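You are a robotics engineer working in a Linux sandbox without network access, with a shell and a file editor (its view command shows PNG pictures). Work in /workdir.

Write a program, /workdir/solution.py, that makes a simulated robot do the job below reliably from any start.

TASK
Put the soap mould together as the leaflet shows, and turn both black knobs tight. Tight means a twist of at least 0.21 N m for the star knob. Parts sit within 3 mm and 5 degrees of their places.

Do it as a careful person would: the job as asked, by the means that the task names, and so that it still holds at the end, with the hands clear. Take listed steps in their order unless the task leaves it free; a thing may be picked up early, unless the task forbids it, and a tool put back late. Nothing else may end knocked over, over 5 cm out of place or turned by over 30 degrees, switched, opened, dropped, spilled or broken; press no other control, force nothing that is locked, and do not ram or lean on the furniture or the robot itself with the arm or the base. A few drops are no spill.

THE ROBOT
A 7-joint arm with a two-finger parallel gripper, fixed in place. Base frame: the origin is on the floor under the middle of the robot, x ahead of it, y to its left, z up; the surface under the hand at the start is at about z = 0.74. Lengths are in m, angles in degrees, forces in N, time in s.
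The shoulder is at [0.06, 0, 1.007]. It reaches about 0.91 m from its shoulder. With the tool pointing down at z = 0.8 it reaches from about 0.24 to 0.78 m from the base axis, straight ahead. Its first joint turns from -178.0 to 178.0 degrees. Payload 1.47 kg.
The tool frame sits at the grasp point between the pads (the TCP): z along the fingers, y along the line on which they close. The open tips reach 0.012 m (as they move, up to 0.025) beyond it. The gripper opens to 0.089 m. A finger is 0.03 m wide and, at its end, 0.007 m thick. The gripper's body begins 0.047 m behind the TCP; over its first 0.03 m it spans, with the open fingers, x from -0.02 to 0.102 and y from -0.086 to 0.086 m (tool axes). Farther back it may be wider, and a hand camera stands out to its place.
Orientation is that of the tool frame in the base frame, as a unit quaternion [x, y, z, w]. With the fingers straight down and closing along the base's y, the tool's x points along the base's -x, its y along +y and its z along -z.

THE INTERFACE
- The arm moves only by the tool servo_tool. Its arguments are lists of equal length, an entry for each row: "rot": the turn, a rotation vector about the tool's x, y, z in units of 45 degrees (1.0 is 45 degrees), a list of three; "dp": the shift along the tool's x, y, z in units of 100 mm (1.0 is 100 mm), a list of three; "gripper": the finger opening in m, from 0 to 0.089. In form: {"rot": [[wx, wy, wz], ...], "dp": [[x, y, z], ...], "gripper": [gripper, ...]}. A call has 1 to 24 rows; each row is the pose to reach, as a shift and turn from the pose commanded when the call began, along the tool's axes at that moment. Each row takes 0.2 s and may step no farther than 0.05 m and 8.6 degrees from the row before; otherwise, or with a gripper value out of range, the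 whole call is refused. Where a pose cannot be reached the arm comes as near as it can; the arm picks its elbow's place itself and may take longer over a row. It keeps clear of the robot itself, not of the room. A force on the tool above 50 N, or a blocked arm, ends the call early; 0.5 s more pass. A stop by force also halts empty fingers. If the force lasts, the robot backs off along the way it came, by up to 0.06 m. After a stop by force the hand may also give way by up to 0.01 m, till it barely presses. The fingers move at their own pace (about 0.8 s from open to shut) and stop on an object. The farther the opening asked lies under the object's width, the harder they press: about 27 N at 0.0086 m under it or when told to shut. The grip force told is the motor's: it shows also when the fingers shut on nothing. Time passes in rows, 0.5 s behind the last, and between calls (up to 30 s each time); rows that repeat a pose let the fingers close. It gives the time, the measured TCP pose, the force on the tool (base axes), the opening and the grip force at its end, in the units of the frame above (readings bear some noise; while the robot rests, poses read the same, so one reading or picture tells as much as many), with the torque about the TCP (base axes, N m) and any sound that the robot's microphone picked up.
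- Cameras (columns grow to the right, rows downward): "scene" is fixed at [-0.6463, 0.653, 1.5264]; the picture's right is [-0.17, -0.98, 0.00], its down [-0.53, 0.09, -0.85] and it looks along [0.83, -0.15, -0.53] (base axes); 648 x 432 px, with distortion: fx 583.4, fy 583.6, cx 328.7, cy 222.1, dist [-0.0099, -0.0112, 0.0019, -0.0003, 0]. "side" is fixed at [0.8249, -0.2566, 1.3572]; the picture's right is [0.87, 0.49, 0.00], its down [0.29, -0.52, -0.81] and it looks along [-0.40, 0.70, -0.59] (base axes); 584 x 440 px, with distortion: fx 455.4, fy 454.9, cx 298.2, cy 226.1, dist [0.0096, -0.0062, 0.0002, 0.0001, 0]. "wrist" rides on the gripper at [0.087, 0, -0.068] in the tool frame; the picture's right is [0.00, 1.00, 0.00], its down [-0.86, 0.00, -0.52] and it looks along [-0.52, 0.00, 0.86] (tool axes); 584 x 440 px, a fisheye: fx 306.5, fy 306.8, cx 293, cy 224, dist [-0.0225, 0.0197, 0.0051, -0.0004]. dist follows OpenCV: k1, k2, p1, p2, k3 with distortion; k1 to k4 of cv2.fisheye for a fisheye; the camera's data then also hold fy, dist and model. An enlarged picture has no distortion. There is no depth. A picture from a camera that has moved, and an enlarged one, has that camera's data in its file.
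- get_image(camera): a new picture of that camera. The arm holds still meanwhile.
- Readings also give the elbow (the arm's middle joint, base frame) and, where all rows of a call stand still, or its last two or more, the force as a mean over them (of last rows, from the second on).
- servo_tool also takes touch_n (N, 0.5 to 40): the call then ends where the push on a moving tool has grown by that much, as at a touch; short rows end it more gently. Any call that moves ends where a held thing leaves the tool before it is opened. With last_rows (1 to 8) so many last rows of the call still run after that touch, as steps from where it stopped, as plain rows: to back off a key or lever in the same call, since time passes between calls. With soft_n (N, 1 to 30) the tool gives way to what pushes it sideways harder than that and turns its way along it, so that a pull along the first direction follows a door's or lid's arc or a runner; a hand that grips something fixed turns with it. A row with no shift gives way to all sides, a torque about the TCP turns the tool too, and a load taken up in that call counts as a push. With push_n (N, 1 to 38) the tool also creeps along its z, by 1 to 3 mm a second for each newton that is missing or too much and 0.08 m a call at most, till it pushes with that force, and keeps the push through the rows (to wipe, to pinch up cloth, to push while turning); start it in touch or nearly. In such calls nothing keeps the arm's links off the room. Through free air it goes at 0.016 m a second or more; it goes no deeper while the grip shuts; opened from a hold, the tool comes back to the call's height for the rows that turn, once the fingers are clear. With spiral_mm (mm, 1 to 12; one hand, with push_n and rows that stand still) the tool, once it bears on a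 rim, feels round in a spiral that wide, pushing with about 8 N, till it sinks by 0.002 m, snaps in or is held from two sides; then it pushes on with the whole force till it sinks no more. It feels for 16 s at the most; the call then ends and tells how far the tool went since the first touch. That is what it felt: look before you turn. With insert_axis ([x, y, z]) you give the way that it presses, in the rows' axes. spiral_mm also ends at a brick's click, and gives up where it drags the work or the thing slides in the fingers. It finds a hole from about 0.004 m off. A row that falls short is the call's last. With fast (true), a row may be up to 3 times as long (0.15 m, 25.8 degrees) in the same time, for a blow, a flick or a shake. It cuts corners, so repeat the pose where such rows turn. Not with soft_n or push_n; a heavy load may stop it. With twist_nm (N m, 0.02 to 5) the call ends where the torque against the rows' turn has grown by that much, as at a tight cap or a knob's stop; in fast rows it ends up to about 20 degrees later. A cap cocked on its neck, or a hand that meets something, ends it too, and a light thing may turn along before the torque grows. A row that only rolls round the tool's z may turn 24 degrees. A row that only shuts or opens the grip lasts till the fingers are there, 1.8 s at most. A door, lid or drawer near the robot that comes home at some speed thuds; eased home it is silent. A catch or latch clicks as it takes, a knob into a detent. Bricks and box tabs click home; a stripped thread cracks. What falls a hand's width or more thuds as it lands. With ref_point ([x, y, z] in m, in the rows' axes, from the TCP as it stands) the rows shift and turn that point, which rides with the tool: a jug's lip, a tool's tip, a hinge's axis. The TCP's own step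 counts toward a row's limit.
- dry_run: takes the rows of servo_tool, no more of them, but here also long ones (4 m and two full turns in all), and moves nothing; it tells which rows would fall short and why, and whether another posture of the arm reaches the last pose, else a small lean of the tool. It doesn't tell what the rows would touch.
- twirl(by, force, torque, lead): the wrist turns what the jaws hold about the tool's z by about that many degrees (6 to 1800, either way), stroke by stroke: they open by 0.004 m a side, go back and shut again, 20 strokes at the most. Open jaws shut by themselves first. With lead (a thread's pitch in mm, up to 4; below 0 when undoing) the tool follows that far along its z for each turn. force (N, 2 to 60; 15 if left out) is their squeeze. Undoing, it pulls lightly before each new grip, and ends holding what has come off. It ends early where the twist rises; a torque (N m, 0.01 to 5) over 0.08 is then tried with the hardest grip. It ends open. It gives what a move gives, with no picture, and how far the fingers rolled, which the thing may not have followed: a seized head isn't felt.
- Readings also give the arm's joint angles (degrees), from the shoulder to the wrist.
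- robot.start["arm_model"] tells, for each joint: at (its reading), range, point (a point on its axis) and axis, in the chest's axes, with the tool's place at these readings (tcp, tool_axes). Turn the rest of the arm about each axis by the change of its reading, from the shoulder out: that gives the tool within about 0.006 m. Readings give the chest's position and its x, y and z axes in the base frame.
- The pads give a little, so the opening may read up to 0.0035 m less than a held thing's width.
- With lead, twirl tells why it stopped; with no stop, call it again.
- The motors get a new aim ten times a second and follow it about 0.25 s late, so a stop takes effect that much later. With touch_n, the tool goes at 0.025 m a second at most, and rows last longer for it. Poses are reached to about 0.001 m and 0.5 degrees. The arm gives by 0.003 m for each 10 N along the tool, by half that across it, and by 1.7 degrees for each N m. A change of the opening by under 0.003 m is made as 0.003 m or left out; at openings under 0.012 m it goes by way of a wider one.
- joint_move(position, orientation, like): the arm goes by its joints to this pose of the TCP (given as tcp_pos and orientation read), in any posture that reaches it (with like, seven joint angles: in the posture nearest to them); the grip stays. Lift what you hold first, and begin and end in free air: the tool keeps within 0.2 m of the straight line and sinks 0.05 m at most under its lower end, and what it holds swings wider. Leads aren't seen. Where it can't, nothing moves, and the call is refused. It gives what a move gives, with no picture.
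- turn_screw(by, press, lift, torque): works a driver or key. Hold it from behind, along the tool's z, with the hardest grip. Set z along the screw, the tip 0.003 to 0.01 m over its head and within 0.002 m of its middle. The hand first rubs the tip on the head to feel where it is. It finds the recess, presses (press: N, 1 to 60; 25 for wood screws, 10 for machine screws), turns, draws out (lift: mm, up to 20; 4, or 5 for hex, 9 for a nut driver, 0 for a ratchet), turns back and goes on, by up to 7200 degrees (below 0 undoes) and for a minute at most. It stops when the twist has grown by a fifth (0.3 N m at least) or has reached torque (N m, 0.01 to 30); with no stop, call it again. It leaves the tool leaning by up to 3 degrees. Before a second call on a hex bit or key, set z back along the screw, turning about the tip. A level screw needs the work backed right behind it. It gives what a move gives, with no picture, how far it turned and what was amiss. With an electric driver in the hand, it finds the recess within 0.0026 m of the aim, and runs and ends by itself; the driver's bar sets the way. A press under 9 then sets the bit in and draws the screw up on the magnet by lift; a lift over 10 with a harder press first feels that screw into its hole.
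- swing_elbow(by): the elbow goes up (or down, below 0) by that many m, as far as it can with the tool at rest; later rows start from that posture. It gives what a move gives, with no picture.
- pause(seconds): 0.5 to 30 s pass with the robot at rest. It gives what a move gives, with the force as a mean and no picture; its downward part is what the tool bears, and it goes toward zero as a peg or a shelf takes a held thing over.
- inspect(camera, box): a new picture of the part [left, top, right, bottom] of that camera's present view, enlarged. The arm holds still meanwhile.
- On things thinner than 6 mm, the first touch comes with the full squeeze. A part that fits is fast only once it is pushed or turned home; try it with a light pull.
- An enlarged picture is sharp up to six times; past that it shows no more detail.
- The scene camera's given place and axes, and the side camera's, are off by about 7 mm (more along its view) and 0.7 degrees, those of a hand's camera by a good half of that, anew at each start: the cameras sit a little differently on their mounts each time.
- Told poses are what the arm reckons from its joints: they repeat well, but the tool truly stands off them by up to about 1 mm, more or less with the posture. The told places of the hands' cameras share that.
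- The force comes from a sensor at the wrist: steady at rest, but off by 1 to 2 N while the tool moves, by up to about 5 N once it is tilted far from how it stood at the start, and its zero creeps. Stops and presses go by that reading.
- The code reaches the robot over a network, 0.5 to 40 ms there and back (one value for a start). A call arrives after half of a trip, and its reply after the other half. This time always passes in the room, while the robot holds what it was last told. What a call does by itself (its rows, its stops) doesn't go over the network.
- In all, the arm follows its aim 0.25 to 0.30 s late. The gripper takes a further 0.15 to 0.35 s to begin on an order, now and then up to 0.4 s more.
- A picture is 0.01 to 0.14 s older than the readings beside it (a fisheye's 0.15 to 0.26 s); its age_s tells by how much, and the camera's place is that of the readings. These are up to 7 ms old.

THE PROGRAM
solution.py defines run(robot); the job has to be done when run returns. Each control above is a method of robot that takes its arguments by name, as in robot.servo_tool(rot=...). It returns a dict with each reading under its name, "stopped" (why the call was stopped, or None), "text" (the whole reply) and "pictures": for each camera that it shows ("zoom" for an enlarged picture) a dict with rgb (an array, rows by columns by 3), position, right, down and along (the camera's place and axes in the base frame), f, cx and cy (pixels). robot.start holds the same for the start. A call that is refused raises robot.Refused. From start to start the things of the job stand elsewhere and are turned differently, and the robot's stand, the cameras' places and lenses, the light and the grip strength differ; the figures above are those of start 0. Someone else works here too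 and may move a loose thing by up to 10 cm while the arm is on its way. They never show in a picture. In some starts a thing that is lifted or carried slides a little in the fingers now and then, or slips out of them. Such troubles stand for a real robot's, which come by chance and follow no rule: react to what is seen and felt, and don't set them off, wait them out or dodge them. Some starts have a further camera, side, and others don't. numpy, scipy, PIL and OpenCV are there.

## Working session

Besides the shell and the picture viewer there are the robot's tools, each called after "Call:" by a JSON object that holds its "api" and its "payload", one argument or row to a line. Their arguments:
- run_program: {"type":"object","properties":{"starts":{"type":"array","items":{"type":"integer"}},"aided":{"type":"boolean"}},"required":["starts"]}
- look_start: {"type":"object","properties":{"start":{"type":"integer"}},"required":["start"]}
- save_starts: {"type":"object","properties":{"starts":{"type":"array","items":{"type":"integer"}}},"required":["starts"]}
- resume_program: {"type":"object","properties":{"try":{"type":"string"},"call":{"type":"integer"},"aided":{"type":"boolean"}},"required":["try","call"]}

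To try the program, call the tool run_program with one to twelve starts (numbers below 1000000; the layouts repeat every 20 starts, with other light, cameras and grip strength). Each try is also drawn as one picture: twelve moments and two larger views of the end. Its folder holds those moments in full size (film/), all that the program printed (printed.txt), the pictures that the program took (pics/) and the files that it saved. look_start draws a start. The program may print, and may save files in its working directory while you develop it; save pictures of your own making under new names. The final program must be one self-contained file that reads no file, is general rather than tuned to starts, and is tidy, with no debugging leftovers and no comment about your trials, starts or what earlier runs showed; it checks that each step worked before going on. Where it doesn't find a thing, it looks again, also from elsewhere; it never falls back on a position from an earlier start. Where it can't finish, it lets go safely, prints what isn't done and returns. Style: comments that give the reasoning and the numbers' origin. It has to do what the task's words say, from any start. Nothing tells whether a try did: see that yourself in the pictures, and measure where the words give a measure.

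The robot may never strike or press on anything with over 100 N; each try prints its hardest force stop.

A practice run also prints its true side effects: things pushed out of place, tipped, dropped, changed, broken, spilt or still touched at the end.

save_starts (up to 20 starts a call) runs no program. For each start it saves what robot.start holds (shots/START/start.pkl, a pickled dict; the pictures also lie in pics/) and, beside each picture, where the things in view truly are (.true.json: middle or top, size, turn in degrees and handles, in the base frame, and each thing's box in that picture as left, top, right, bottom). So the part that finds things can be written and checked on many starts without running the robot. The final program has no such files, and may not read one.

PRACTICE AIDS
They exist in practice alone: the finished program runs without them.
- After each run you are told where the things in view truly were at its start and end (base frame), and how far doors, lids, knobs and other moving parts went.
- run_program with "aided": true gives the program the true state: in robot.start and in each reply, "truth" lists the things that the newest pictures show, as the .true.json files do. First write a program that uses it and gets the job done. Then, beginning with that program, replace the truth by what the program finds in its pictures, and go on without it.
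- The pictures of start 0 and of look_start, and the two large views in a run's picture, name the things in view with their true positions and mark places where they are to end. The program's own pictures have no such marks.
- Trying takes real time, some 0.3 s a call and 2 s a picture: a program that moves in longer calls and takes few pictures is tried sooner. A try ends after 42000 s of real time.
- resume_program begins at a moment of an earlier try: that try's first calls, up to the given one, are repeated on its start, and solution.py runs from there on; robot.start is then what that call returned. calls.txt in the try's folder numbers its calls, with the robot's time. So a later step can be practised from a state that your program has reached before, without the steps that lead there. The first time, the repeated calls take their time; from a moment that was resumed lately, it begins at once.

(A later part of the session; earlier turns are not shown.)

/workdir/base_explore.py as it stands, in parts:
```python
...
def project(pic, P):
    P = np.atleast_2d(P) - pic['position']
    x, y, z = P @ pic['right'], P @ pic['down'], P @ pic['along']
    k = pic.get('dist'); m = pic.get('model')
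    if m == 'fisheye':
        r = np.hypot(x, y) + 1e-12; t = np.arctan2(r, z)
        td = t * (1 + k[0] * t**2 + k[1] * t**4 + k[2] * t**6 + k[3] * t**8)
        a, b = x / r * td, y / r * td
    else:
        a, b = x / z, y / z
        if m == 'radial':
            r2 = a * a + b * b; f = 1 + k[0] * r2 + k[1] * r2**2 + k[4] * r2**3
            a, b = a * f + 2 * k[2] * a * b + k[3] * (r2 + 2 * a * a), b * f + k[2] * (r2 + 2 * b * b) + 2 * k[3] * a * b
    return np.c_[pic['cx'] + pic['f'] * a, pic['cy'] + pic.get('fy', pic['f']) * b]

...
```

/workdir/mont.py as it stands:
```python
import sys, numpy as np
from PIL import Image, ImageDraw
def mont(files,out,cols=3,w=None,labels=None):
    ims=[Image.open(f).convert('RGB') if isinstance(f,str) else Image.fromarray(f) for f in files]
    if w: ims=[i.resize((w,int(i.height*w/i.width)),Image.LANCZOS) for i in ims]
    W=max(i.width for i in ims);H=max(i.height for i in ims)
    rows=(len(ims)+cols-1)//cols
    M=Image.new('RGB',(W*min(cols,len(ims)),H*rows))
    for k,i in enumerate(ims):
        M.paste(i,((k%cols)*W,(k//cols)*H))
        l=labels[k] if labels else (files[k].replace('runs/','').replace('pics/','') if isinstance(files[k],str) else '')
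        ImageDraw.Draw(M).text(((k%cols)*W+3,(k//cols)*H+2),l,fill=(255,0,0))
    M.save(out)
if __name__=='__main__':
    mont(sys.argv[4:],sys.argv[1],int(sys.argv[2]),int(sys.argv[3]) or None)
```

Call:
{"api": "run_program", "payload": {
  "starts": [2],
  "aided": true
}}

```text
start 2: the program ran to its end; ended at 83 s after 87 calls; force stops 0; side effects: none; picture: runs/004_start2/film.png
truly, at the start (base frame, m): soap mould plate middle [0.352, 0.515, 0.789], turned -44.0 degrees; mould side board middle [0.078, 0.752, 0.775], turned 48.0 degrees; mould end board middle [0.505, 0.356, 0.772], turned 43.0 degrees; mould divider middle [0.543, 0.315, 0.772], turned 43.0 degrees; mould side board middle [0.13, 0.705, 0.775], turned 48.0 degrees; mould end board middle [0.581, 0.274, 0.772], turned 43.0 degrees; mould divider middle [0.619, 0.233, 0.772], turned 43.0 degrees; wooden clamp bar middle [0.186, 0.655, 0.759], turned 48.0 degrees; star knob middle [0.434, 0.241, 0.754], turned -47.0 degrees; star knob middle [0.502, 0.168, 0.754], turned -47.0 degrees; second soap mould tray middle [0.526, 0.259, 0.749], turned -47.0 degrees; soap mould leaflet middle [0.594, 0.697, 0.873], turned -52.0 degrees
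truly, at the end (base frame, m): soap mould plate middle [0.352, 0.515, 0.789], turned -44.0 degrees; mould side board middle [0.078, 0.752, 0.775], turned 48.0 degrees; mould end board middle [0.505, 0.356, 0.772], turned 43.0 degrees; mould divider middle [0.543, 0.315, 0.772], turned 43.0 degrees; mould side board middle [0.13, 0.705, 0.775], turned 48.0 degrees; mould end board middle [0.581, 0.274, 0.772], turned 43.0 degrees; mould divider middle [0.619, 0.233, 0.772], turned 43.0 degrees; wooden clamp bar middle [0.186, 0.655, 0.759], turned 48.0 degrees; star knob middle [0.434, 0.241, 0.754], turned -47.0 degrees; star knob middle [0.502, 0.168, 0.754], turned -47.0 degrees; second soap mould tray middle [0.526, 0.259, 0.749], turned -47.0 degrees; soap mould leaflet middle [0.594, 0.697, 0.873], turned -52.0 degrees; first soap mould tray middle [0.134, 0.702, 0.749], turned -42.0 degrees
 97.1] [-0.3, -0.3, -0.8] [] 53.6
zoom [127, 38, 457, 368] 414.7 294.1 337.2 (584, 584, 3) 1.35 times; it has an f, cx and cy of its own
stretch 0.6000766195043606 0.593735925539108
go err [-0.3 -0.2  0.2] [ 0.02  0.26 -0.01] [55.7, 34.9, 5.8, 68.2, -3.5, 76.8, 15.2] [-0.5, 0.0, -0.3] [] 57.8
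zoom [128, 38, 458, 368] 414.7 291.8 337.1 (584, 584, 3) 1.35 times; it has an f, cx and cy of its own
stretch 0.5694077047023781 0.5627215423052778
go err [ 0.2 -0.4  0.2] [-0.04 -0.11 -0.1 ] [49.9, 28.2, 20.0, 80.3, -9.9, 73.2, -65.5] [0.2, -0.4, -0.3] [] 61.7
zoom [128, 36, 458, 366] 413.1 291.8 341.3 (584, 584, 3) 1.35 times; it has an f, cx and cy of its own
stretch 0.5237425551747671 0.5164655497717093
go err [ 0.1 -1.  -0.3] [-0.21 -0.15 -0.17] [36.9, 18.5, 31.1, 96.0, -10.2, 68.0, -129.7] [0.2, -0.3, -0.4] [] 64.9
zoom [128, 37, 458, 367] 413.9 291.8 339.1 (584, 584, 3) 1.35 times; it has an f, cx and cy of its own
go err [ 0.1 -0.9 -0.2] [-0.07 -0.25 -0.15] [37.0, 18.5, 31.1, 95.9, -10.3, 68.1, -129.6] [0.0, -0.1, -0.4] [] 67.3
0.05 0.0499 0.0
go err [ 0.2 -1.1 -0.1] [ 0.02 -0.11 -0.04] [37.0, 18.6, 31.1, 95.7, -10.3, 68.4, -129.5] [0.0, -0.4, -0.2] [] 68.5
0.03 0.03 0.0
go err [ 0.2 -1.1 -0. ] [ 0.02 -0.11 -0.04] [37.0, 18.6, 31.1, 95.7, -10.3, 68.4, -129.5] [0.1, -0.4, -0.2] [] 69.8
0.012 0.012 0.0
go err [ 0.2 -1.1 -0. ] [ 0.02 -0.11 -0.04] [37.0, 18.6, 31.1, 95.7, -10.3, 68.4, -129.5] [0.2, -0.3, -0.4] [] 71.2
0.0 0.0 22.6
go err [ 0.4 -1.2  0.3] [-0.09 -0.13 -0.04] [30.1, 14.3, 29.4, 100.7, -7.6, 66.8, -138.4] [-0.1, -0.2, -0.3] [] 72.2
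[ 0.4 -0.8  0.3] [-0.2, -0.1, -0.4] 73.2
[ 0.4 -0.8  0.4] [-0.1, 0.0, -0.4] 74.2
[ 0.4 -0.8  0.3] [-0.2, 0.0, -0.4] 75.2
[ 0.4 -0.8  0.4] [-0.2, -0.1, -0.5] 76.2
[ 0.4 -0.8  0.4] [-0.2, 0.1, -0.4] 77.2
[ 0.4 -0.8  0.4] [-0.1, 0.1, -0.2] 78.2
go err [ 0.1 -0.8  0.4] [ 0.02 -0.11 -0.04] [30.2, 14.4, 29.4, 100.6, -7.7, 66.8, -138.2] [-0.2, 0.1, -0.4] [] 78.9
go err [-0.2 -0.8  0.4] [ 0.02 -0.11 -0.04] [30.2, 14.4, 29.4, 100.6, -7.7, 66.8, -138.2] [-0.2, 0.0, -0.4] [] 79.7
go err [ 0.6 -0.4 -0. ] [ 0.02 -0.11 -0.04] [30.2, 14.7, 29.3, 100.3, -7.9, 67.0, -138.2] [0.1, 0.1, -0.3] [] 80.4
go err [ 0.3 -0.4  0.1] [ 0.02 -0.11 -0.04] [30.2, 14.7, 29.3, 100.3, -7.9, 66.9, -138.2] [0.1, 0.1, -0.2] [] 81.2
go err [ 0.  -0.4  0.1] [ 0.02 -0.11 -0.04] [30.2, 14.7, 29.3, 100.3, -7.9, 66.9, -138.2] [0.1, -0.2, -0.1] [] 81.9
go err [-0.3 -0.4  0.1] [ 0.02 -0.11 -0.04] [30.2, 14.7, 29.3, 100.3, -7.9, 66.9, -138.2] [0.1, 0.1, -0.2] [] 82.7
```

```bash
cd /workdir && head -2 runs/004_start2/printed.txt | cut -c1-900; grep -E "go err|SHORT" runs/004_start2/printed.txt | cut -c1-110 | head -28; cd runs/004_start2/pics; python3 /workdir/mont.py /workdir/tmp/m.png 4 480 $(ls *zoom.png | head -10) $(ls *wrist.png | tail -3 | head -2)
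```

```text
{'stopped': None, 'text': 'would fall short: row 2 (row 2: the arm is stretched; short by 0.275 m and 0.0 degrees; no clear posture reaches the last pose from here)', 'would fall short': 'row 2 (row 2: the arm is stretched; short by 0.275 m and 0.0 degrees; no clear posture reaches the last pose from here)', 'truth': [{'name': 'soap mould plate', 'centre': [0.352, 0.515, 0.789], 'size': [0.25, 0.15, 0.099], 'yaw': -44.0, 'tilt': 0, 'foot_top_z': [0.74, 0.839]}, {'name': 'mould side board', 'centre': [0.078, 0.752, 0.775], 'size': [0.2, 0.01, 0.061], 'yaw': 48.0, 'tilt': 0, 'foot_top_z': [0.745, 0.806]}, {'name': 'mould end board', 'centre': [0.505, 0.356, 0.772], 'size': [0.13, 0.01, 0.055], 'yaw': 43.0, 'tilt': 0, 'foot_top_z': [0.745, 0.8]}, {'name': 'mould divider', 'centre': [0.543, 0.315, 0.772], 'size': [0.13, 0.005, 0.055], 'yaw': 43.0, 'tilt': 0, 'foot_top_z': [0.745, 0.8]}, {'na
{'stopped': None, 'text': 'every row is in reach', 'every row is in reach': '', 'truth': [{'name': 'soap mould plate', 'centre': [0.352, 0.515, 0.789], 'size': [0.25, 0.15, 0.099], 'yaw': -44.0, 'tilt': 0, 'foot_top_z': [0.74, 0.839]}, {'name': 'mould side board', 'centre': [0.078, 0.752, 0.775], 'size': [0.2, 0.01, 0.061], 'yaw': 48.0, 'tilt': 0, 'foot_top_z': [0.745, 0.806]}, {'name': 'mould end board', 'centre': [0.505, 0.356, 0.772], 'size': [0.13, 0.01, 0.055], 'yaw': 43.0, 'tilt': 0, 'foot_top_z': [0.745, 0.8]}, {'name': 'mould divider', 'centre': [0.543, 0.315, 0.772], 'size': [0.13, 0.005, 0.055], 'yaw': 43.0, 'tilt': 0, 'foot_top_z': [0.745, 0.8]}, {'name': 'mould side board', 'centre': [0.13, 0.705, 0.775], 'size': [0.2, 0.01, 0.061], 'yaw': 48.0, 'tilt': 0, 'foot_top_z': [0.745, 0.806]}, {'name': 'mould end board', 'centre': [0.581, 0.274, 0.772], 'size': [0.13, 0.01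, 0.055], 
go err [ 0.3 -0.1  0. ] [-0.34 -0.05 -0.1 ] [51.2, 22.3, 2.0, 92.6, -26.9, 71.6, -69.8] [-1.2, -0.4, 0.2] [] 2
go err [ 0.1 -0.6  0.9] [-0.2  -0.11  0.03] [50.7, 27.2, 1.9, 98.3, -29.4, 62.0, -64.8] [-1.1, 0.1, 0.8] [] 3.
go err [-0.6 -0.4 -0.3] [-0.19  0.01 -0.13] [50.3, 22.2, 3.2, 92.8, -27.3, 71.7, -69.6] [-1.3, -0.3, -0.1] [] 
go err [ 0.2 -0.2 -0.4] [0.04 0.01 0.05] [34.3, 52.5, -8.5, 40.5, 4.4, 112.2, -5.7] [-0.2, -0.2, -1.2] [] 8.2
go err [ 0.1 -0.  -0.3] [-0.37 -0.11  0.05] [23.5, 36.1, -21.9, 73.1, 36.1, 84.6, 62.2] [0.8, -0.2, -1.1] [] 1
go err [ 0.2 -0.3  0.5] [-0.16 -0.13 -0.16] [23.8, 39.4, -20.3, 80.4, 38.0, 74.8, 57.3] [0.6, -0.1, 0.0] [] 12
go err [ 0.2  0.1 -0.2] [-0.11  0.13 -0.07] [22.9, 35.5, -20.7, 73.8, 35.3, 83.7, 62.4] [0.7, -0.4, -1.4] [] 1
go err [-0.  -0.4  0.1] [-0.08 -0.02  0.06] [34.6, 30.2, -7.6, 77.8, -4.8, 95.8, -19.8] [-0.2, -0.6, -0.5] [] 
go err [-0.4 -0.1 -0.3] [-0.   -0.23 -0.05] [45.1, -13.4, -0.4, 138.6, -31.4, 47.9, -95.4] [-1.0, 0.0, 0.2] []
go err [-0.4 -0.2 -0.1] [ 0.18 -0.13  0.14] [41.6, 1.0, 0.1, 143.8, -46.4, 31.3, -78.7] [-1.1, -0.3, 0.8] [] 2
go err [-0.6 -0.9  0.3] [ 0.04 -0.11  0.05] [43.4, -13.5, 1.2, 138.7, -30.7, 47.8, -95.9] [-1.1, -0.1, 0.0] []
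go err [ 0.2 -0.1  0.3] [ 0.04  0.01 -0.05] [36.8, -8.9, -19.8, 132.1, 26.6, 56.2, -98.0] [0.3, -0.2, -0.6] []
go err [ 0.  -0.8 -0.7] [ 0.07  0.01 -0.21] [37.1, 6.1, -18.7, 138.1, 43.2, 40.8, -116.1] [0.3, -0.6, -0.6] []
go err [-0.3 -0.9 -0. ] [-0.02 -0.09 -0.14] [38.7, -11.7, -21.7, 129.2, 23.5, 60.5, -94.3] [0.8, -0.3, -1.0] [
go err [-0.2 -0.1 -0.1] [ 0.05 -0.04 -0.08] [37.7, 1.6, -10.1, 116.9, 5.8, 47.2, -18.8] [-0.2, -0.5, -0.3] [] 
go err [ 0.3 -1.3 -0.8] [-0.24  0.11  0.19] [69.7, 32.9, 4.8, 79.8, 23.4, 58.6, 104.9] [0.9, -0.5, -0.9] [] 38
go err [-0.  -0.7  0.3] [ 0.01 -0.12  0.03] [69.4, 36.3, 5.8, 84.6, 25.0, 50.6, 101.2] [0.8, -0.1, -0.4] [] 39
go err [ 0.2 -0.4  0.3] [-0.06  0.04  0.  ] [69.4, 32.8, 5.3, 79.6, 23.1, 58.6, 105.0] [0.2, -0.3, -0.9] [] 41
go err [-0.6 -0.8  0.2] [0.21 0.02 0.17] [85.8, 27.7, 5.6, 89.3, -26.3, 47.0, 57.8] [-0.1, -0.8, -0.1] [] 44.5
go err [ 0.3 -0.4 -0.5] [ 0.15  0.07 -0.06] [79.4, 40.2, -3.0, 62.7, 1.9, 77.2, 118.6] [-0.5, -0.3, -0.6] [] 4
go err [ 0.6 -0.4  0.6] [ 0.15  0.07 -0.06] [80.7, 40.9, -5.0, 68.9, 3.3, 70.3, 117.7] [-0.5, -0.4, 0.1] [] 49
go err [ 0.1 -0.6  0.2] [ 0.15  0.07 -0.06] [80.4, 40.1, -4.9, 59.7, 3.0, 80.2, 118.0] [-0.6, -0.2, 0.2] [] 51
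go err [-0.5 -0.3 -0.5] [ 0.26  0.02 -0.31] [63.9, 21.7, -9.8, 88.6, 3.9, 69.8, 97.1] [-0.3, -0.3, -0.8] [] 53
go err [-0.3 -0.2  0.2] [ 0.02  0.26 -0.01] [55.7, 34.9, 5.8, 68.2, -3.5, 76.8, 15.2] [-0.5, 0.0, -0.3] [] 57.
go err [ 0.2 -0.4  0.2] [-0.04 -0.11 -0.1 ] [49.9, 28.2, 20.0, 80.3, -9.9, 73.2, -65.5] [0.2, -0.4, -0.3] [] 6
go err [ 0.1 -1.  -0.3] [-0.21 -0.15 -0.17] [36.9, 18.5, 31.1, 96.0, -10.2, 68.0, -129.7] [0.2, -0.3, -0.4] []
go err [ 0.1 -0.9 -0.2] [-0.07 -0.25 -0.15] [37.0, 18.5, 31.1, 95.9, -10.3, 68.1, -129.6] [0.0, -0.1, -0.4] []
go err [ 0.2 -1.1 -0.1] [ 0.02 -0.11 -0.04] [37.0, 18.6, 31.1, 95.7, -10.3, 68.4, -129.5] [0.0, -0.4, -0.2] []
```

View /workdir/tmp/m.png

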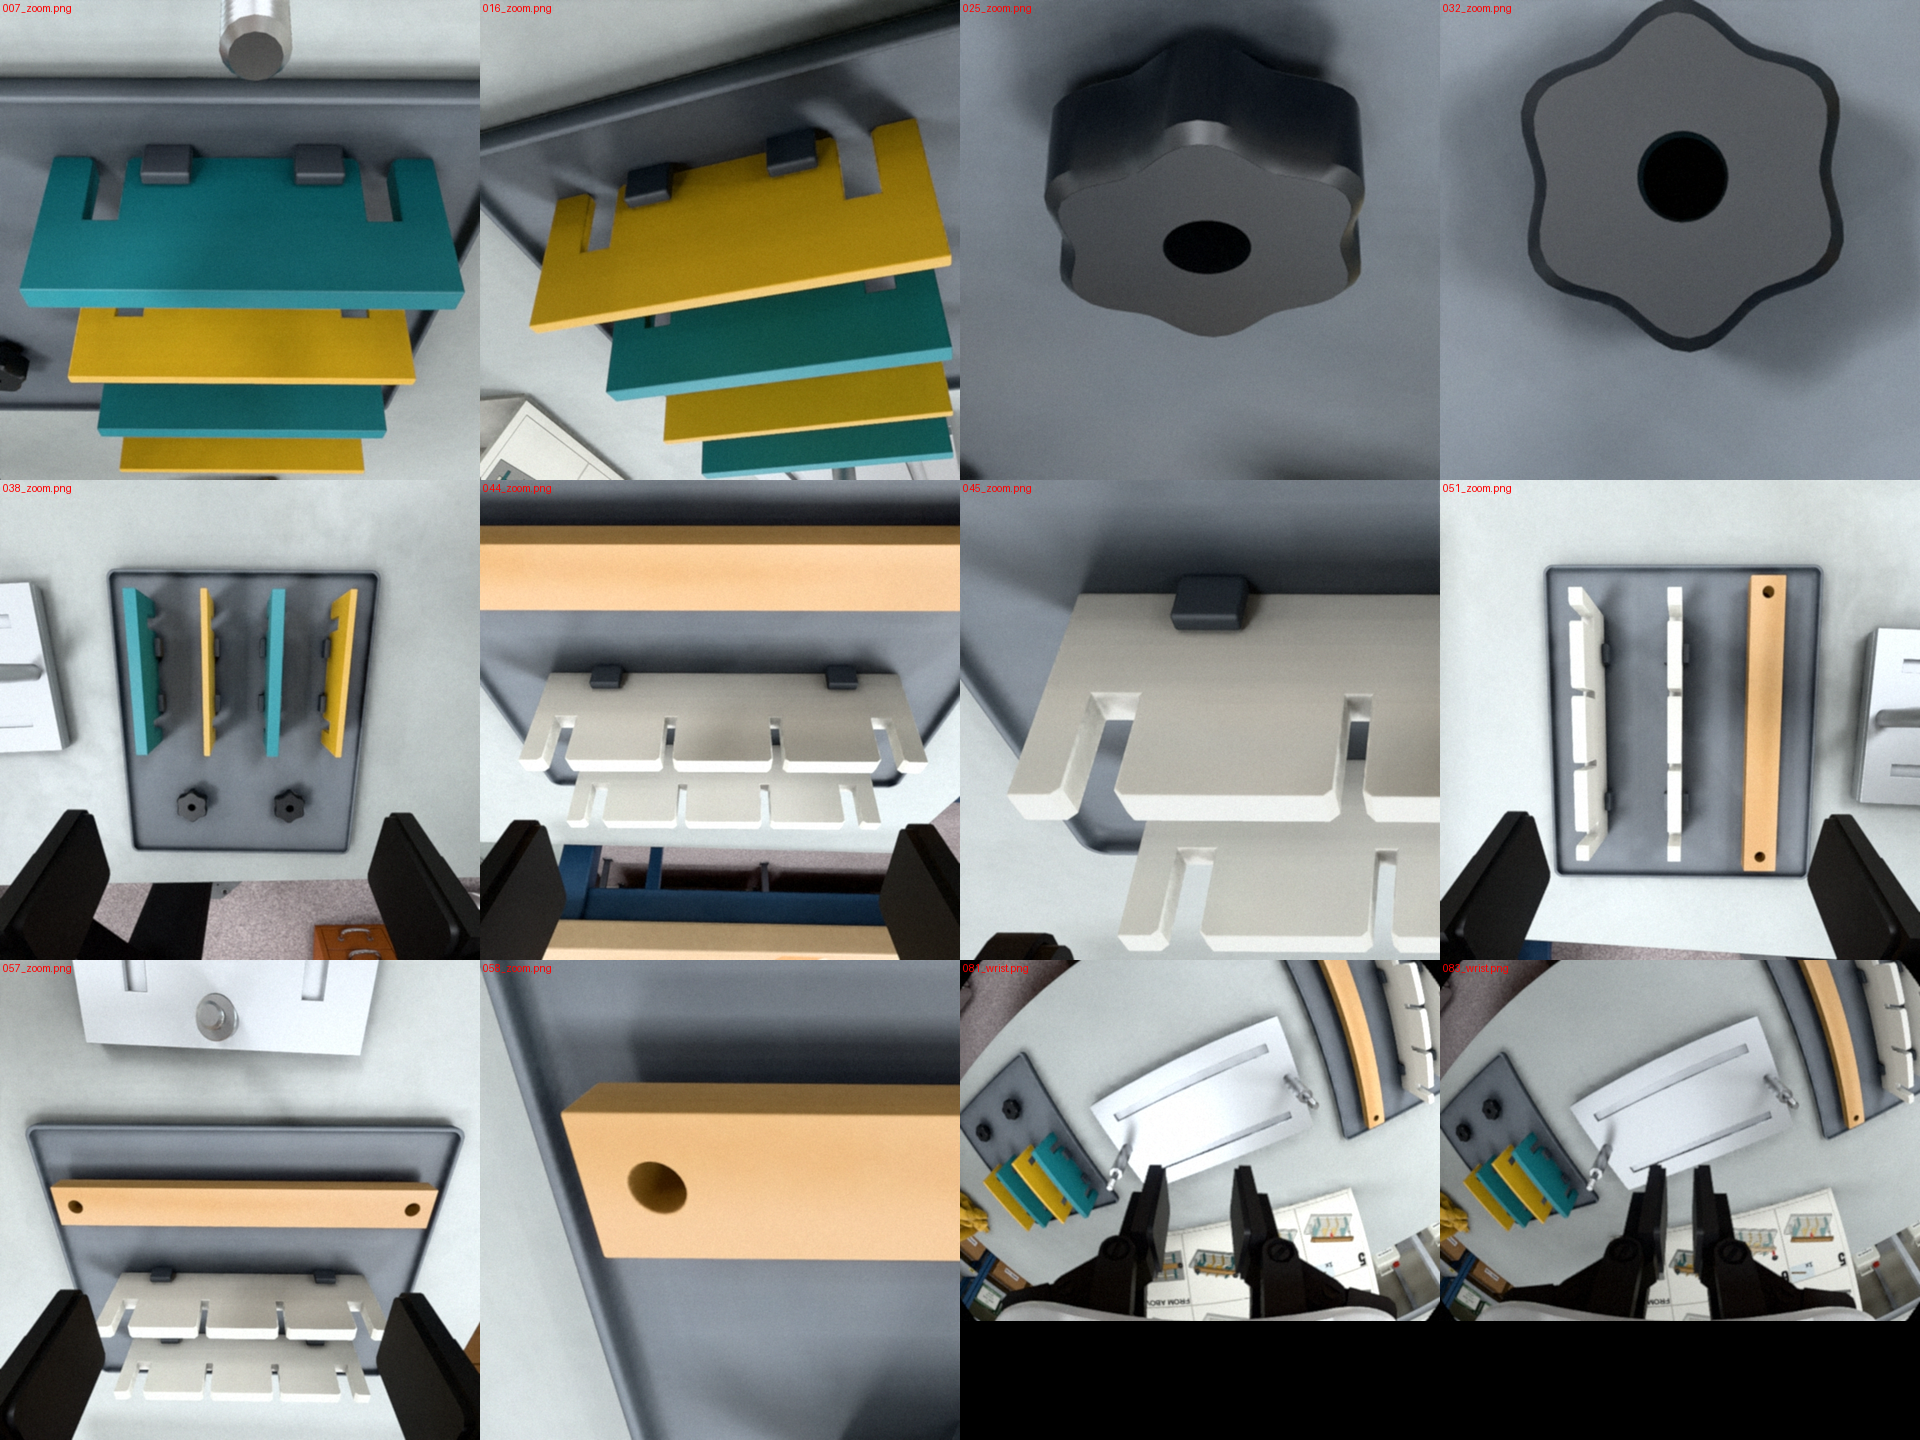

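```bash
mkdir -p /workdir/src /workdir/dev && cd /workdir && cat > dev/io_.py <<'E'
import json, numpy as np, glob
from PIL import Image
def load(path):
    path=path.replace('.png','').replace('.json','')
    d=json.load(open(path+'.json'))
    d={k:(np.array(v) if isinstance(v,list) else v) for k,v in d.items()}
    d['rgb']=np.array(Image.open(path+'.png').convert('RGB'))
    return d
E
cat > dev/ortho0.py <<'E'
import sys; sys.path+=['/workdir','/workdir/dev']
from io_ import *; from base_explore import *; from mont import mont
def ortho(pic,o,ex,ey,hw,hh,res):
    xs=np.arange(-hw,hw,res); ys=np.arange(hh,-hh,-res)
    X,Y=np.meshgrid(xs,ys)
    P=np.array(o)+X.reshape(-1,1)*ex+Y.reshape(-1,1)*ey
    uv=project(pic,P).astype(np.float32).reshape(*X.shape,2)
    return cv2.remap(pic['rgb'],uv,None,cv2.INTER_CUBIC)
u = lambda d: np.array([np.cos(np.radians(d)), np.sin(np.radians(d)), 0])
if __name__=='__main__':
    a=load('/workdir/runs/002_start2/pics/018_zoom')['rgb']
    b=load('/workdir/runs/004_start2/pics/057_zoom')['rgb']
    c=load('/workdir/runs/002_start2/pics/013_zoom')['rgb']
    mont([a[240:440,210:410],b[0:130,220:350],b[0:100,340:440],c[150:230,80:160]],'/workdir/tmp/m.png',4,420)
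E
python3 dev/ortho0.py; ls runs/004_start2/pics/*zoom.png | tail -4
```

```text
runs/004_start2/pics/063_zoom.png
runs/004_start2/pics/068_zoom.png
runs/004_start2/pics/072_zoom.png
runs/004_start2/pics/077_zoom.png
```

View /workdir/tmp/m.png

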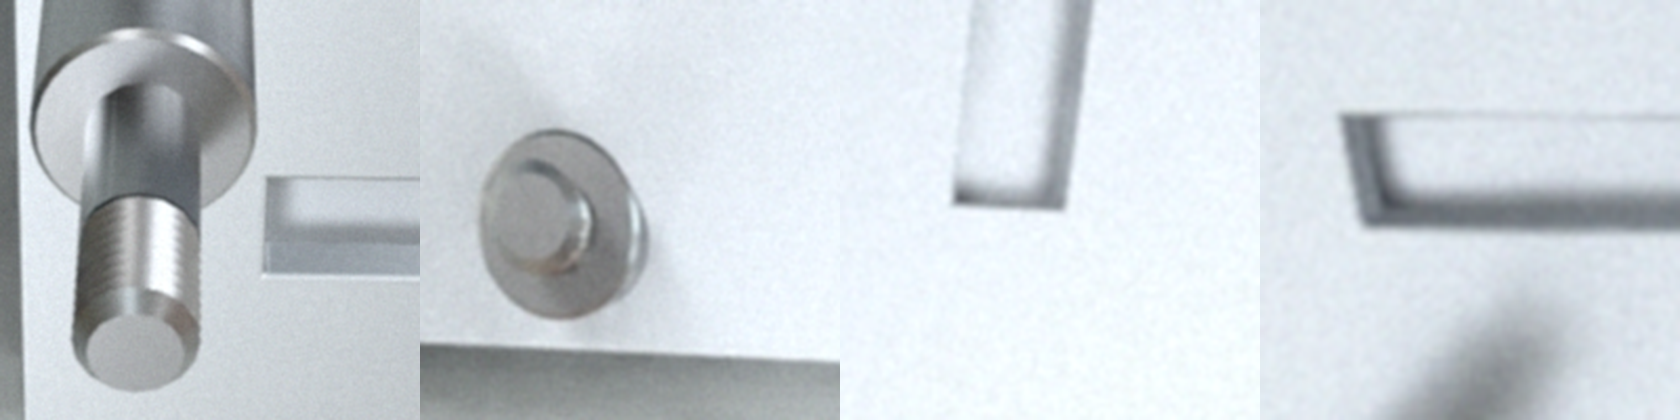

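```bash
cd /workdir && cat > src/a_geom.py <<'E'
import cv2
import numpy as np
from scipy.optimize import least_squares
from scipy.spatial.transform import Rotation

MM = 0.001
UP = np.array([0.0, 0.0, 1.0])


# ---------------------------------------------------------------- poses (4 x 4 matrices)

def pose(position=(0, 0, 0), rotation=np.eye(3)):
    out = np.eye(4)
    out[:3, :3], out[:3, 3] = rotation, position
    return out


def turn(axis, degrees):
    return pose(rotation=Rotation.from_euler(axis, degrees, degrees=True).as_matrix())


def shift(x=0.0, y=0.0, z=0.0):
    return pose((x, y, z))


def inverse(a):
    return pose(-a[:3, :3].T @ a[:3, 3], a[:3, :3].T)


def apply(a, points):
    return np.asarray(points) @ a[:3, :3].T + a[:3, 3]


def from_vector(v):
    return pose(v[:3], Rotation.from_rotvec(v[3:]).as_matrix())


def to_vector(a):
    return np.r_[a[:3, 3], Rotation.from_matrix(a[:3, :3]).as_rotvec()]


def gap(a, b):
    """Distance (m) and angle (degrees) between two poses."""
    v = to_vector(inverse(a) @ b)
    return np.linalg.norm(v[:3]), np.degrees(np.linalg.norm(v[3:]))


def wrap(degrees, period=360.0):
    return (degrees + period / 2) % period - period / 2


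def heading(a):
    """Compass direction of a pose's x axis."""
    return np.degrees(np.arctan2(a[1, 0], a[0, 0]))


def tilt(a):
    return np.degrees(np.arccos(np.clip(a[2, 2], -1, 1)))


def unit(v):
    return v / (np.linalg.norm(v, axis=-1, keepdims=True) + 1e-12)


E
cat > src/c_fit.py <<'E'
# ---------------------------------------------------------------- pictures

class Picture:
    """A picture with its camera; `mount` corrects the camera's told pose."""

    def __init__(self, data, mount=np.eye(4)):
        axes = np.column_stack([data["right"], data["down"], data["along"]])
        self.told = pose(data["position"], Rotation.from_matrix(axes).as_matrix())
        self.camera = self.told @ mount
        self.rgb = np.ascontiguousarray(data["rgb"], dtype=np.uint8)
        self.size = np.array(self.rgb.shape[1::-1])
        self.focal = np.array([data["f"], data.get("fy", data["f"])], float)
        # The told centre counts from the picture's corner, OpenCV from the first pixel's middle.
        self.centre = np.array([data["cx"], data["cy"]]) - 0.5
        self.lens, self.dist = data.get("model"), data.get("dist")
        self.smooth = cv2.GaussianBlur(self.rgb.astype(np.float32), (0, 0), 0.8)
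        self.hidden_by = []

    def project(self, points):
        x, y, z = np.moveaxis(apply(inverse(self.camera), points), -1, 0)
        k = self.dist
        if self.lens == "fisheye":
            r = np.hypot(x, y) + 1e-12
            t = np.minimum(np.arctan2(r, z), 1.5)
            scale = t * (1 + k[0] * t**2 + k[1] * t**4 + k[2] * t**6 + k[3] * t**8) / r
            a, b = x * scale, y * scale
        else:
            z = np.maximum(z, 1e-3)
            a, b = x / z, y / z
            if k is not None:
                a, b = np.clip(a, -1.2, 1.2), np.clip(b, -1.2, 1.2)
                q = a * a + b * b
                scale = 1 + k[0] * q + k[1] * q**2 + k[4] * q**3
                a, b = (a * scale + 2 * k[2] * a * b + k[3] * (q + 2 * a * a),
                        b * scale + 2 * k[3] * a * b + k[2] * (q + 2 * b * b))
        return np.stack([a, b], -1) * self.focal + self.centre

    def inside(self, pixels, margin=2):
        return np.all((pixels >= margin) & (pixels <= self.size - 1 - margin), axis=-1)

    def shows(self, points, others=(), margin=1.5 * MM):
        """Which points lie in the picture with neither the hand nor `others` before them."""
        seen = self.inside(self.project(points), 4)
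        for shape, place in list(others) + self.hidden_by:
            seen &= ~shape.hides(place, points, self.camera[:3, 3], margin)
        return seen


def sample(image, pixels):
    """Bilinear values of an image at a grid (rows, columns, 2) of pixels."""
    pixels = np.clip(pixels, -1e4, 1e4).astype(np.float32)
    return cv2.remap(image, pixels, None, cv2.INTER_LINEAR, borderMode=cv2.BORDER_REPLICATE)


# ---------------------------------------------------------------- fitting a shape to its edges

class EdgeMatch:
    """The picture's edges within `reach` (m) across each visible edge point of a shape."""

    def __init__(self, picture, shape, place, others, reach):
        eye = picture.camera[:3, 3]
        points, tangents = shape.edges_seen_from(apply(inverse(place), eye))
        world = apply(place, points)
        seen = picture.shows(world, others) & ~shape.hides(place, world, eye, -0.4 * MM)
        self.picture, self.points = picture, points[seen]
        self.count = int(seen.sum())
        if not self.count:
            return
        world = world[seen]
        self.pixels = picture.project(world)
        ahead = picture.project(apply(place, self.points + 0.1 * MM * tangents[seen]))
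        along = unit(ahead - self.pixels)
        self.normals = along[:, ::-1] * (1, -1)
        self.scale = picture.focal[0] / np.linalg.norm(world - eye, axis=1)
        limit = np.clip(reach * self.scale, 2.5, 60)
        steps = np.arange(-np.ceil(limit.max()) - 2, np.ceil(limit.max()) + 3)
        lines = self.pixels[:, None] + steps[:, None] * self.normals[:, None]
        # Averaging along the edge takes the grain out.
        profile = np.mean([sample(picture.smooth, lines + k * along[:, None]) for k in (-2, 0, 2)], 0)
        slope = np.linalg.norm(profile[:, 2:] - profile[:, :-2], axis=2) / 2
        before, middle, after = slope[:, :-2], slope[:, 1:-1], slope[:, 2:]
        peak = (middle > before) & (middle >= after) & (middle > EDGE_FLOOR)
        peak &= np.abs(steps[2:-2]) <= limit[:, None]
        at = steps[2:-2] + 0.5 * (before - after) / np.minimum(before - 2 * middle + after, -1e-6)
        strength = np.where(peak, middle, 0)
        best = np.argsort(-strength, axis=1)[:, :5]
        self.found = np.take_along_axis(np.where(peak, at, 1e3), best, 1)
        strength = np.take_along_axis(strength, best, 1)
        self.trust = strength / (strength + 2 * EDGE_FLOOR)

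    def offsets(self, place):
        """How far (px) each edge point has gone along its normal when the shape is at `place`."""
        moved = self.picture.project(apply(place, self.points)) - self.pixels
        return np.sum(moved * self.normals, axis=1)

    def residuals(self, place, spread):
        """Distance (px) to the likeliest edge, its weight, and the tolerance used (px)."""
        width = np.maximum(spread * self.scale, 0.7)
        misses = self.found - self.offsets(place)[:, None]
        weights = self.trust * np.exp(-0.5 * (misses / width[:, None]) ** 2)
        rows, best = np.arange(self.count), np.argmax(weights, axis=1)
        return misses[rows, best], weights[rows, best], width


class Fit:
    """A fitted pose, the share of its visible edge points that lie on an edge, and their number."""

    def __init__(self, place, share, count):
        self.place, self.share, self.count = place, share, count


def fit(pictures, shape, guess, slack, reach, others=()):
    """Robust Gauss-Newton fit of a shape's edges, from a search of `reach` (m) down to 1 mm.

    `slack` is how far the pose is expected to lie from the guess: mm along and degrees about the
    shape's own axes. It keeps what the pictures cannot show where it was.
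    """
    stiffness = np.diag(1 / np.r_[np.array(slack[:3]) * MM, np.radians(slack[3:])] ** 2)
    nudges = [from_vector(v) for v in np.eye(6) * 1e-5]
    place = guess
    reaches = [reach / 2**k for k in range(8) if reach / 2**k > 1.2 * MM] + [1.2 * MM]
    for reach in reaches:
        matches = [EdgeMatch(picture, shape, place, others, reach) for picture in pictures]
        matches = [match for match in matches if match.count]
        if not matches:
            return Fit(guess, 0.0, 0)
        slopes = np.vstack([np.column_stack([match.offsets(place @ n) for n in nudges]) / 1e-5
                            for match in matches])
        for spread in reach * np.array([0.7, 0.5, 0.4, 0.3, 0.25, 0.2]):
            miss, weight, width = np.hstack([match.residuals(place, spread) for match in matches])
            # Neighbouring points err alike, so they count as an eighth of a reading each.
            weighted = slopes * (weight / width**2 / 8)[:, None]
            strayed = to_vector(inverse(guess) @ place)
            step = np.linalg.solve(weighted.T @ slopes + stiffness, weighted.T @ miss - stiffness @ strayed)
            place = place @ from_vector(step)
    miss, _, width = np.hstack([match.residuals(place, 0.3 * MM) for match in matches])
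    return Fit(place, float(np.mean(np.abs(miss) < 1.5 * width)), len(miss))


E
cat > src/b_shapes.py <<'E'
# ---------------------------------------------------------------- shapes

EDGE_FLOOR = 2.0    # grey levels per pixel: just over what the cameras' grain gives
EDGE_STEP = 3 * MM  # spacing of the points along a shape's edges


class Shape:
    """Edge points to fit (each with the normals of its two faces) and boxes that block the view."""

    def __init__(self):
        self.rows = np.zeros((0, 4, 3))
        self.boxes = np.zeros((0, 2, 3))
        self.rods = []

    def add_edge(self, a, b, normal_a, normal_b, step=EDGE_STEP):
        a, b = np.array(a, float), np.array(b, float)
        length = np.linalg.norm(b - a)
        # Short edges alone fix a long part lengthwise, so they get denser points.
        count = max(1, int(length / step), min(6, int(length / MM)))
        rows = [[a + (b - a) * (k + 1) / (count + 1), unit(b - a), normal_a, normal_b] for k in range(count)]
        self.rows = np.concatenate([self.rows, rows])

    def add_rim(self, corners, normal):
        """The closed rim of a hole or groove in a face."""
        for a, b in zip(corners, np.roll(corners, -1, 0)):
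            self.add_edge(a, b, normal, normal)

    def add_prism(self, corners, depth, creases=True):
        """A polygon, counter-clockwise about `depth`, swept along `depth`."""
        corners, depth = np.array(corners, float), np.array(depth, float)
        following = np.roll(corners, -1, 0)
        walls = unit(np.cross(following - corners, depth))
        for a, b, wall, last_wall in zip(corners, following, walls, np.roll(walls, 1, 0)):
            self.add_edge(a, b, wall, -unit(depth))
            self.add_edge(a + depth, b + depth, wall, unit(depth))
            if creases and np.cross(last_wall, wall) @ depth > 0:
                self.add_edge(a, a + depth, wall, last_wall)

    def add_box(self, low, high):
        self.boxes = np.concatenate([self.boxes, [[np.minimum(low, high), np.maximum(low, high)]]])

    def add_rod(self, x, radius, bottom, top):
        self.rods.append((x, radius, bottom, top))
        self.add_box((x - 0.75 * radius, -0.7 * radius, bottom), (x + 0.75 * radius, 0.7 * radius, top))

    def edges_seen_from(self, eye):
        """Points and tangents of the edges that face the eye, with the rods' outlines."""
        view = unit(eye - self.rows[:, 0])
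        facing = np.einsum("nkj,nj->nk", self.rows[:, 2:], view).max(axis=1) > 0.03
        points, tangents = [self.rows[facing, 0]], [self.rows[facing, 1]]
        for x, radius, bottom, top in self.rods:
            away = (eye - (x, 0, 0)) * (1, 1, 0)
            lean = radius / np.linalg.norm(away)
            if lean < 0.5:
                heights = np.arange(bottom + MM, top, EDGE_STEP / 2)[:, None] * UP
                for side in (-1, 1):
                    outward = lean * unit(away) + side * np.sqrt(1 - lean**2) * np.cross(UP, unit(away))
                    points.append(heights + (x, 0, 0) + radius * outward)
                    tangents.append(np.tile(UP, (len(heights), 1)))
        return np.vstack(points), np.vstack(tangents)

    def hides(self, place, points, eye, margin):
        """Which points the shape, grown by `margin`, hides from the eye (slab test)."""
        back = inverse(place)
        eye = apply(back, eye)
        rays = (apply(back, points) - eye + 1e-12)[:, None]
        low, high = (self.boxes[:, 0] - margin - eye) / rays, (self.boxes[:, 1] + margin - eye) / rays
        enter, leave = np.minimum(low, high).max(axis=2), np.maximum(low, high).min(axis=2)
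        return np.any((enter < leave) & (enter < 1) & (leave > 0), axis=1)

    def corners(self):
        low, high = self.boxes[:, 0].min(axis=0), self.boxes[:, 1].max(axis=0)
        return np.array([[x, y, z] for x in (low[0], high[0]) for y in (low[1], high[1])
                         for z in (low[2], high[2])])


def rectangle(length, width, z, y=0.0):
    return np.array([[i * length / 2, y + j * width / 2, z] for i, j in ((-1, -1), (1, -1), (1, 1), (-1, 1))])


def circle(radius, z, x=0.0, count=20):
    angles = np.arange(count) * 2 * np.pi / count
    radius = radius / np.cos(np.pi / count)
    return np.column_stack([x + radius * np.cos(angles), radius * np.sin(angles), np.full(count, z)])


E
cat > dev/dims.py <<'E'
import sys; sys.path+=['/workdir','/workdir/dev']
from io_ import *; from mont import mont
for f in ('a_geom','b_shapes','c_fit'): exec(open(f'/workdir/src/{f}.py').read())
def plate(d):
    d={k:v*MM for k,v in d.items()}
    s=Shape(); s.add_prism(rectangle(d['L'],d['W'],0),(0,0,d['T'])); s.add_box((-d['L']/2,-d['W']/2,0),(d['L']/2,d['W']/2,d['T']))
    for k in (-1,1):
        s.add_rim(rectangle(d['gl'],d['gw'],d['T'],k*d['gy']),UP)
        s.add_rod(k*d['sx'],d['pr'],d['T'],d['ph']); s.add_rod(k*d['sx'],d['sr'],d['ph'],d['sh']-MM)
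        s.add_rim(circle(d['pr2'],d['ph'],k*d['sx']),UP); s.add_rim(circle(d['tr'],d['sh'],k*d['sx'],12),UP)
    return s
def draw(pic,items,scale=1.5,others=()):
    im=cv2.resize(pic.rgb,None,fx=scale,fy=scale,interpolation=cv2.INTER_CUBIC)
    for s,p in items:
        m=EdgeMatch(pic,s,p,[o for o in list(items)+list(others) if o[1] is not p],1.2*MM)
        if not m.count: continue
        miss,w,wd=m.residuals(p,0.3*MM)
        for (u,v),ok in zip(m.pixels,np.abs(miss)<1.5*wd):
            cv2.circle(im,(int(((u+.5)*scale-.5)*16),int(((v+.5)*scale-.5)*16)),14,(0,200,0) if ok else (255,0,0),-1,cv2.LINE_AA,4)
    return im
if __name__=='__main__':
    D=dict(L=250,W=150,T=12,gl=202,gw=12,gy=45,sx=115,pr=8,pr2=8,ph=67,sr=4,sh=99,tr=3)
    pics=[Picture(load(f'/workdir/runs/004_start2/pics/{k}_zoom')) for k in ('063','068','072','077')]+[Picture(load(f'/workdir/runs/002_start2/pics/{k}_zoom')) for k in ('013','018')]
    g=shift(0.352,0.515,0.74)@turn('z',-44); S=plate(D); ims=[]
    for p in pics:
        f=fit([p],S,g,(10,10,5,1,1,3),12*MM); v=to_vector(inverse(g)@f.place)
        print((v[:3]*1000).round(1),np.degrees(v[3:]).round(2),f.share,f.count); ims.append(draw(p,[(S,f.place)],1))
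    mont(ims,'/workdir/tmp/m.png',3)
E
time python3 dev/dims.py
```

```text
[ 7.7 -2.6  6.6] [-0.43  0.27 -0.32] 0.7952853598014888 806
[0.7 4.9 2.8] [ 0.34  0.21 -0.38] 0.5745798319327731 952
[-8.3  1.   6.5] [ 0.98 -0.06 -0.22] 0.8598014888337469 806
[-3.5 -4.7  2.9] [ 0.36  0.17 -0.23] 0.6719242902208202 951
[-1.8 -4.9  6.2] [-0.27 -0.41 -1.13] 0.5189873417721519 948
[-2.9 -1.4  3. ] [ 0.49  0.16 -1.13] 0.8192307692307692 260
real	0m1.861s
user	0m1.885s
sys	0m0.136s
```

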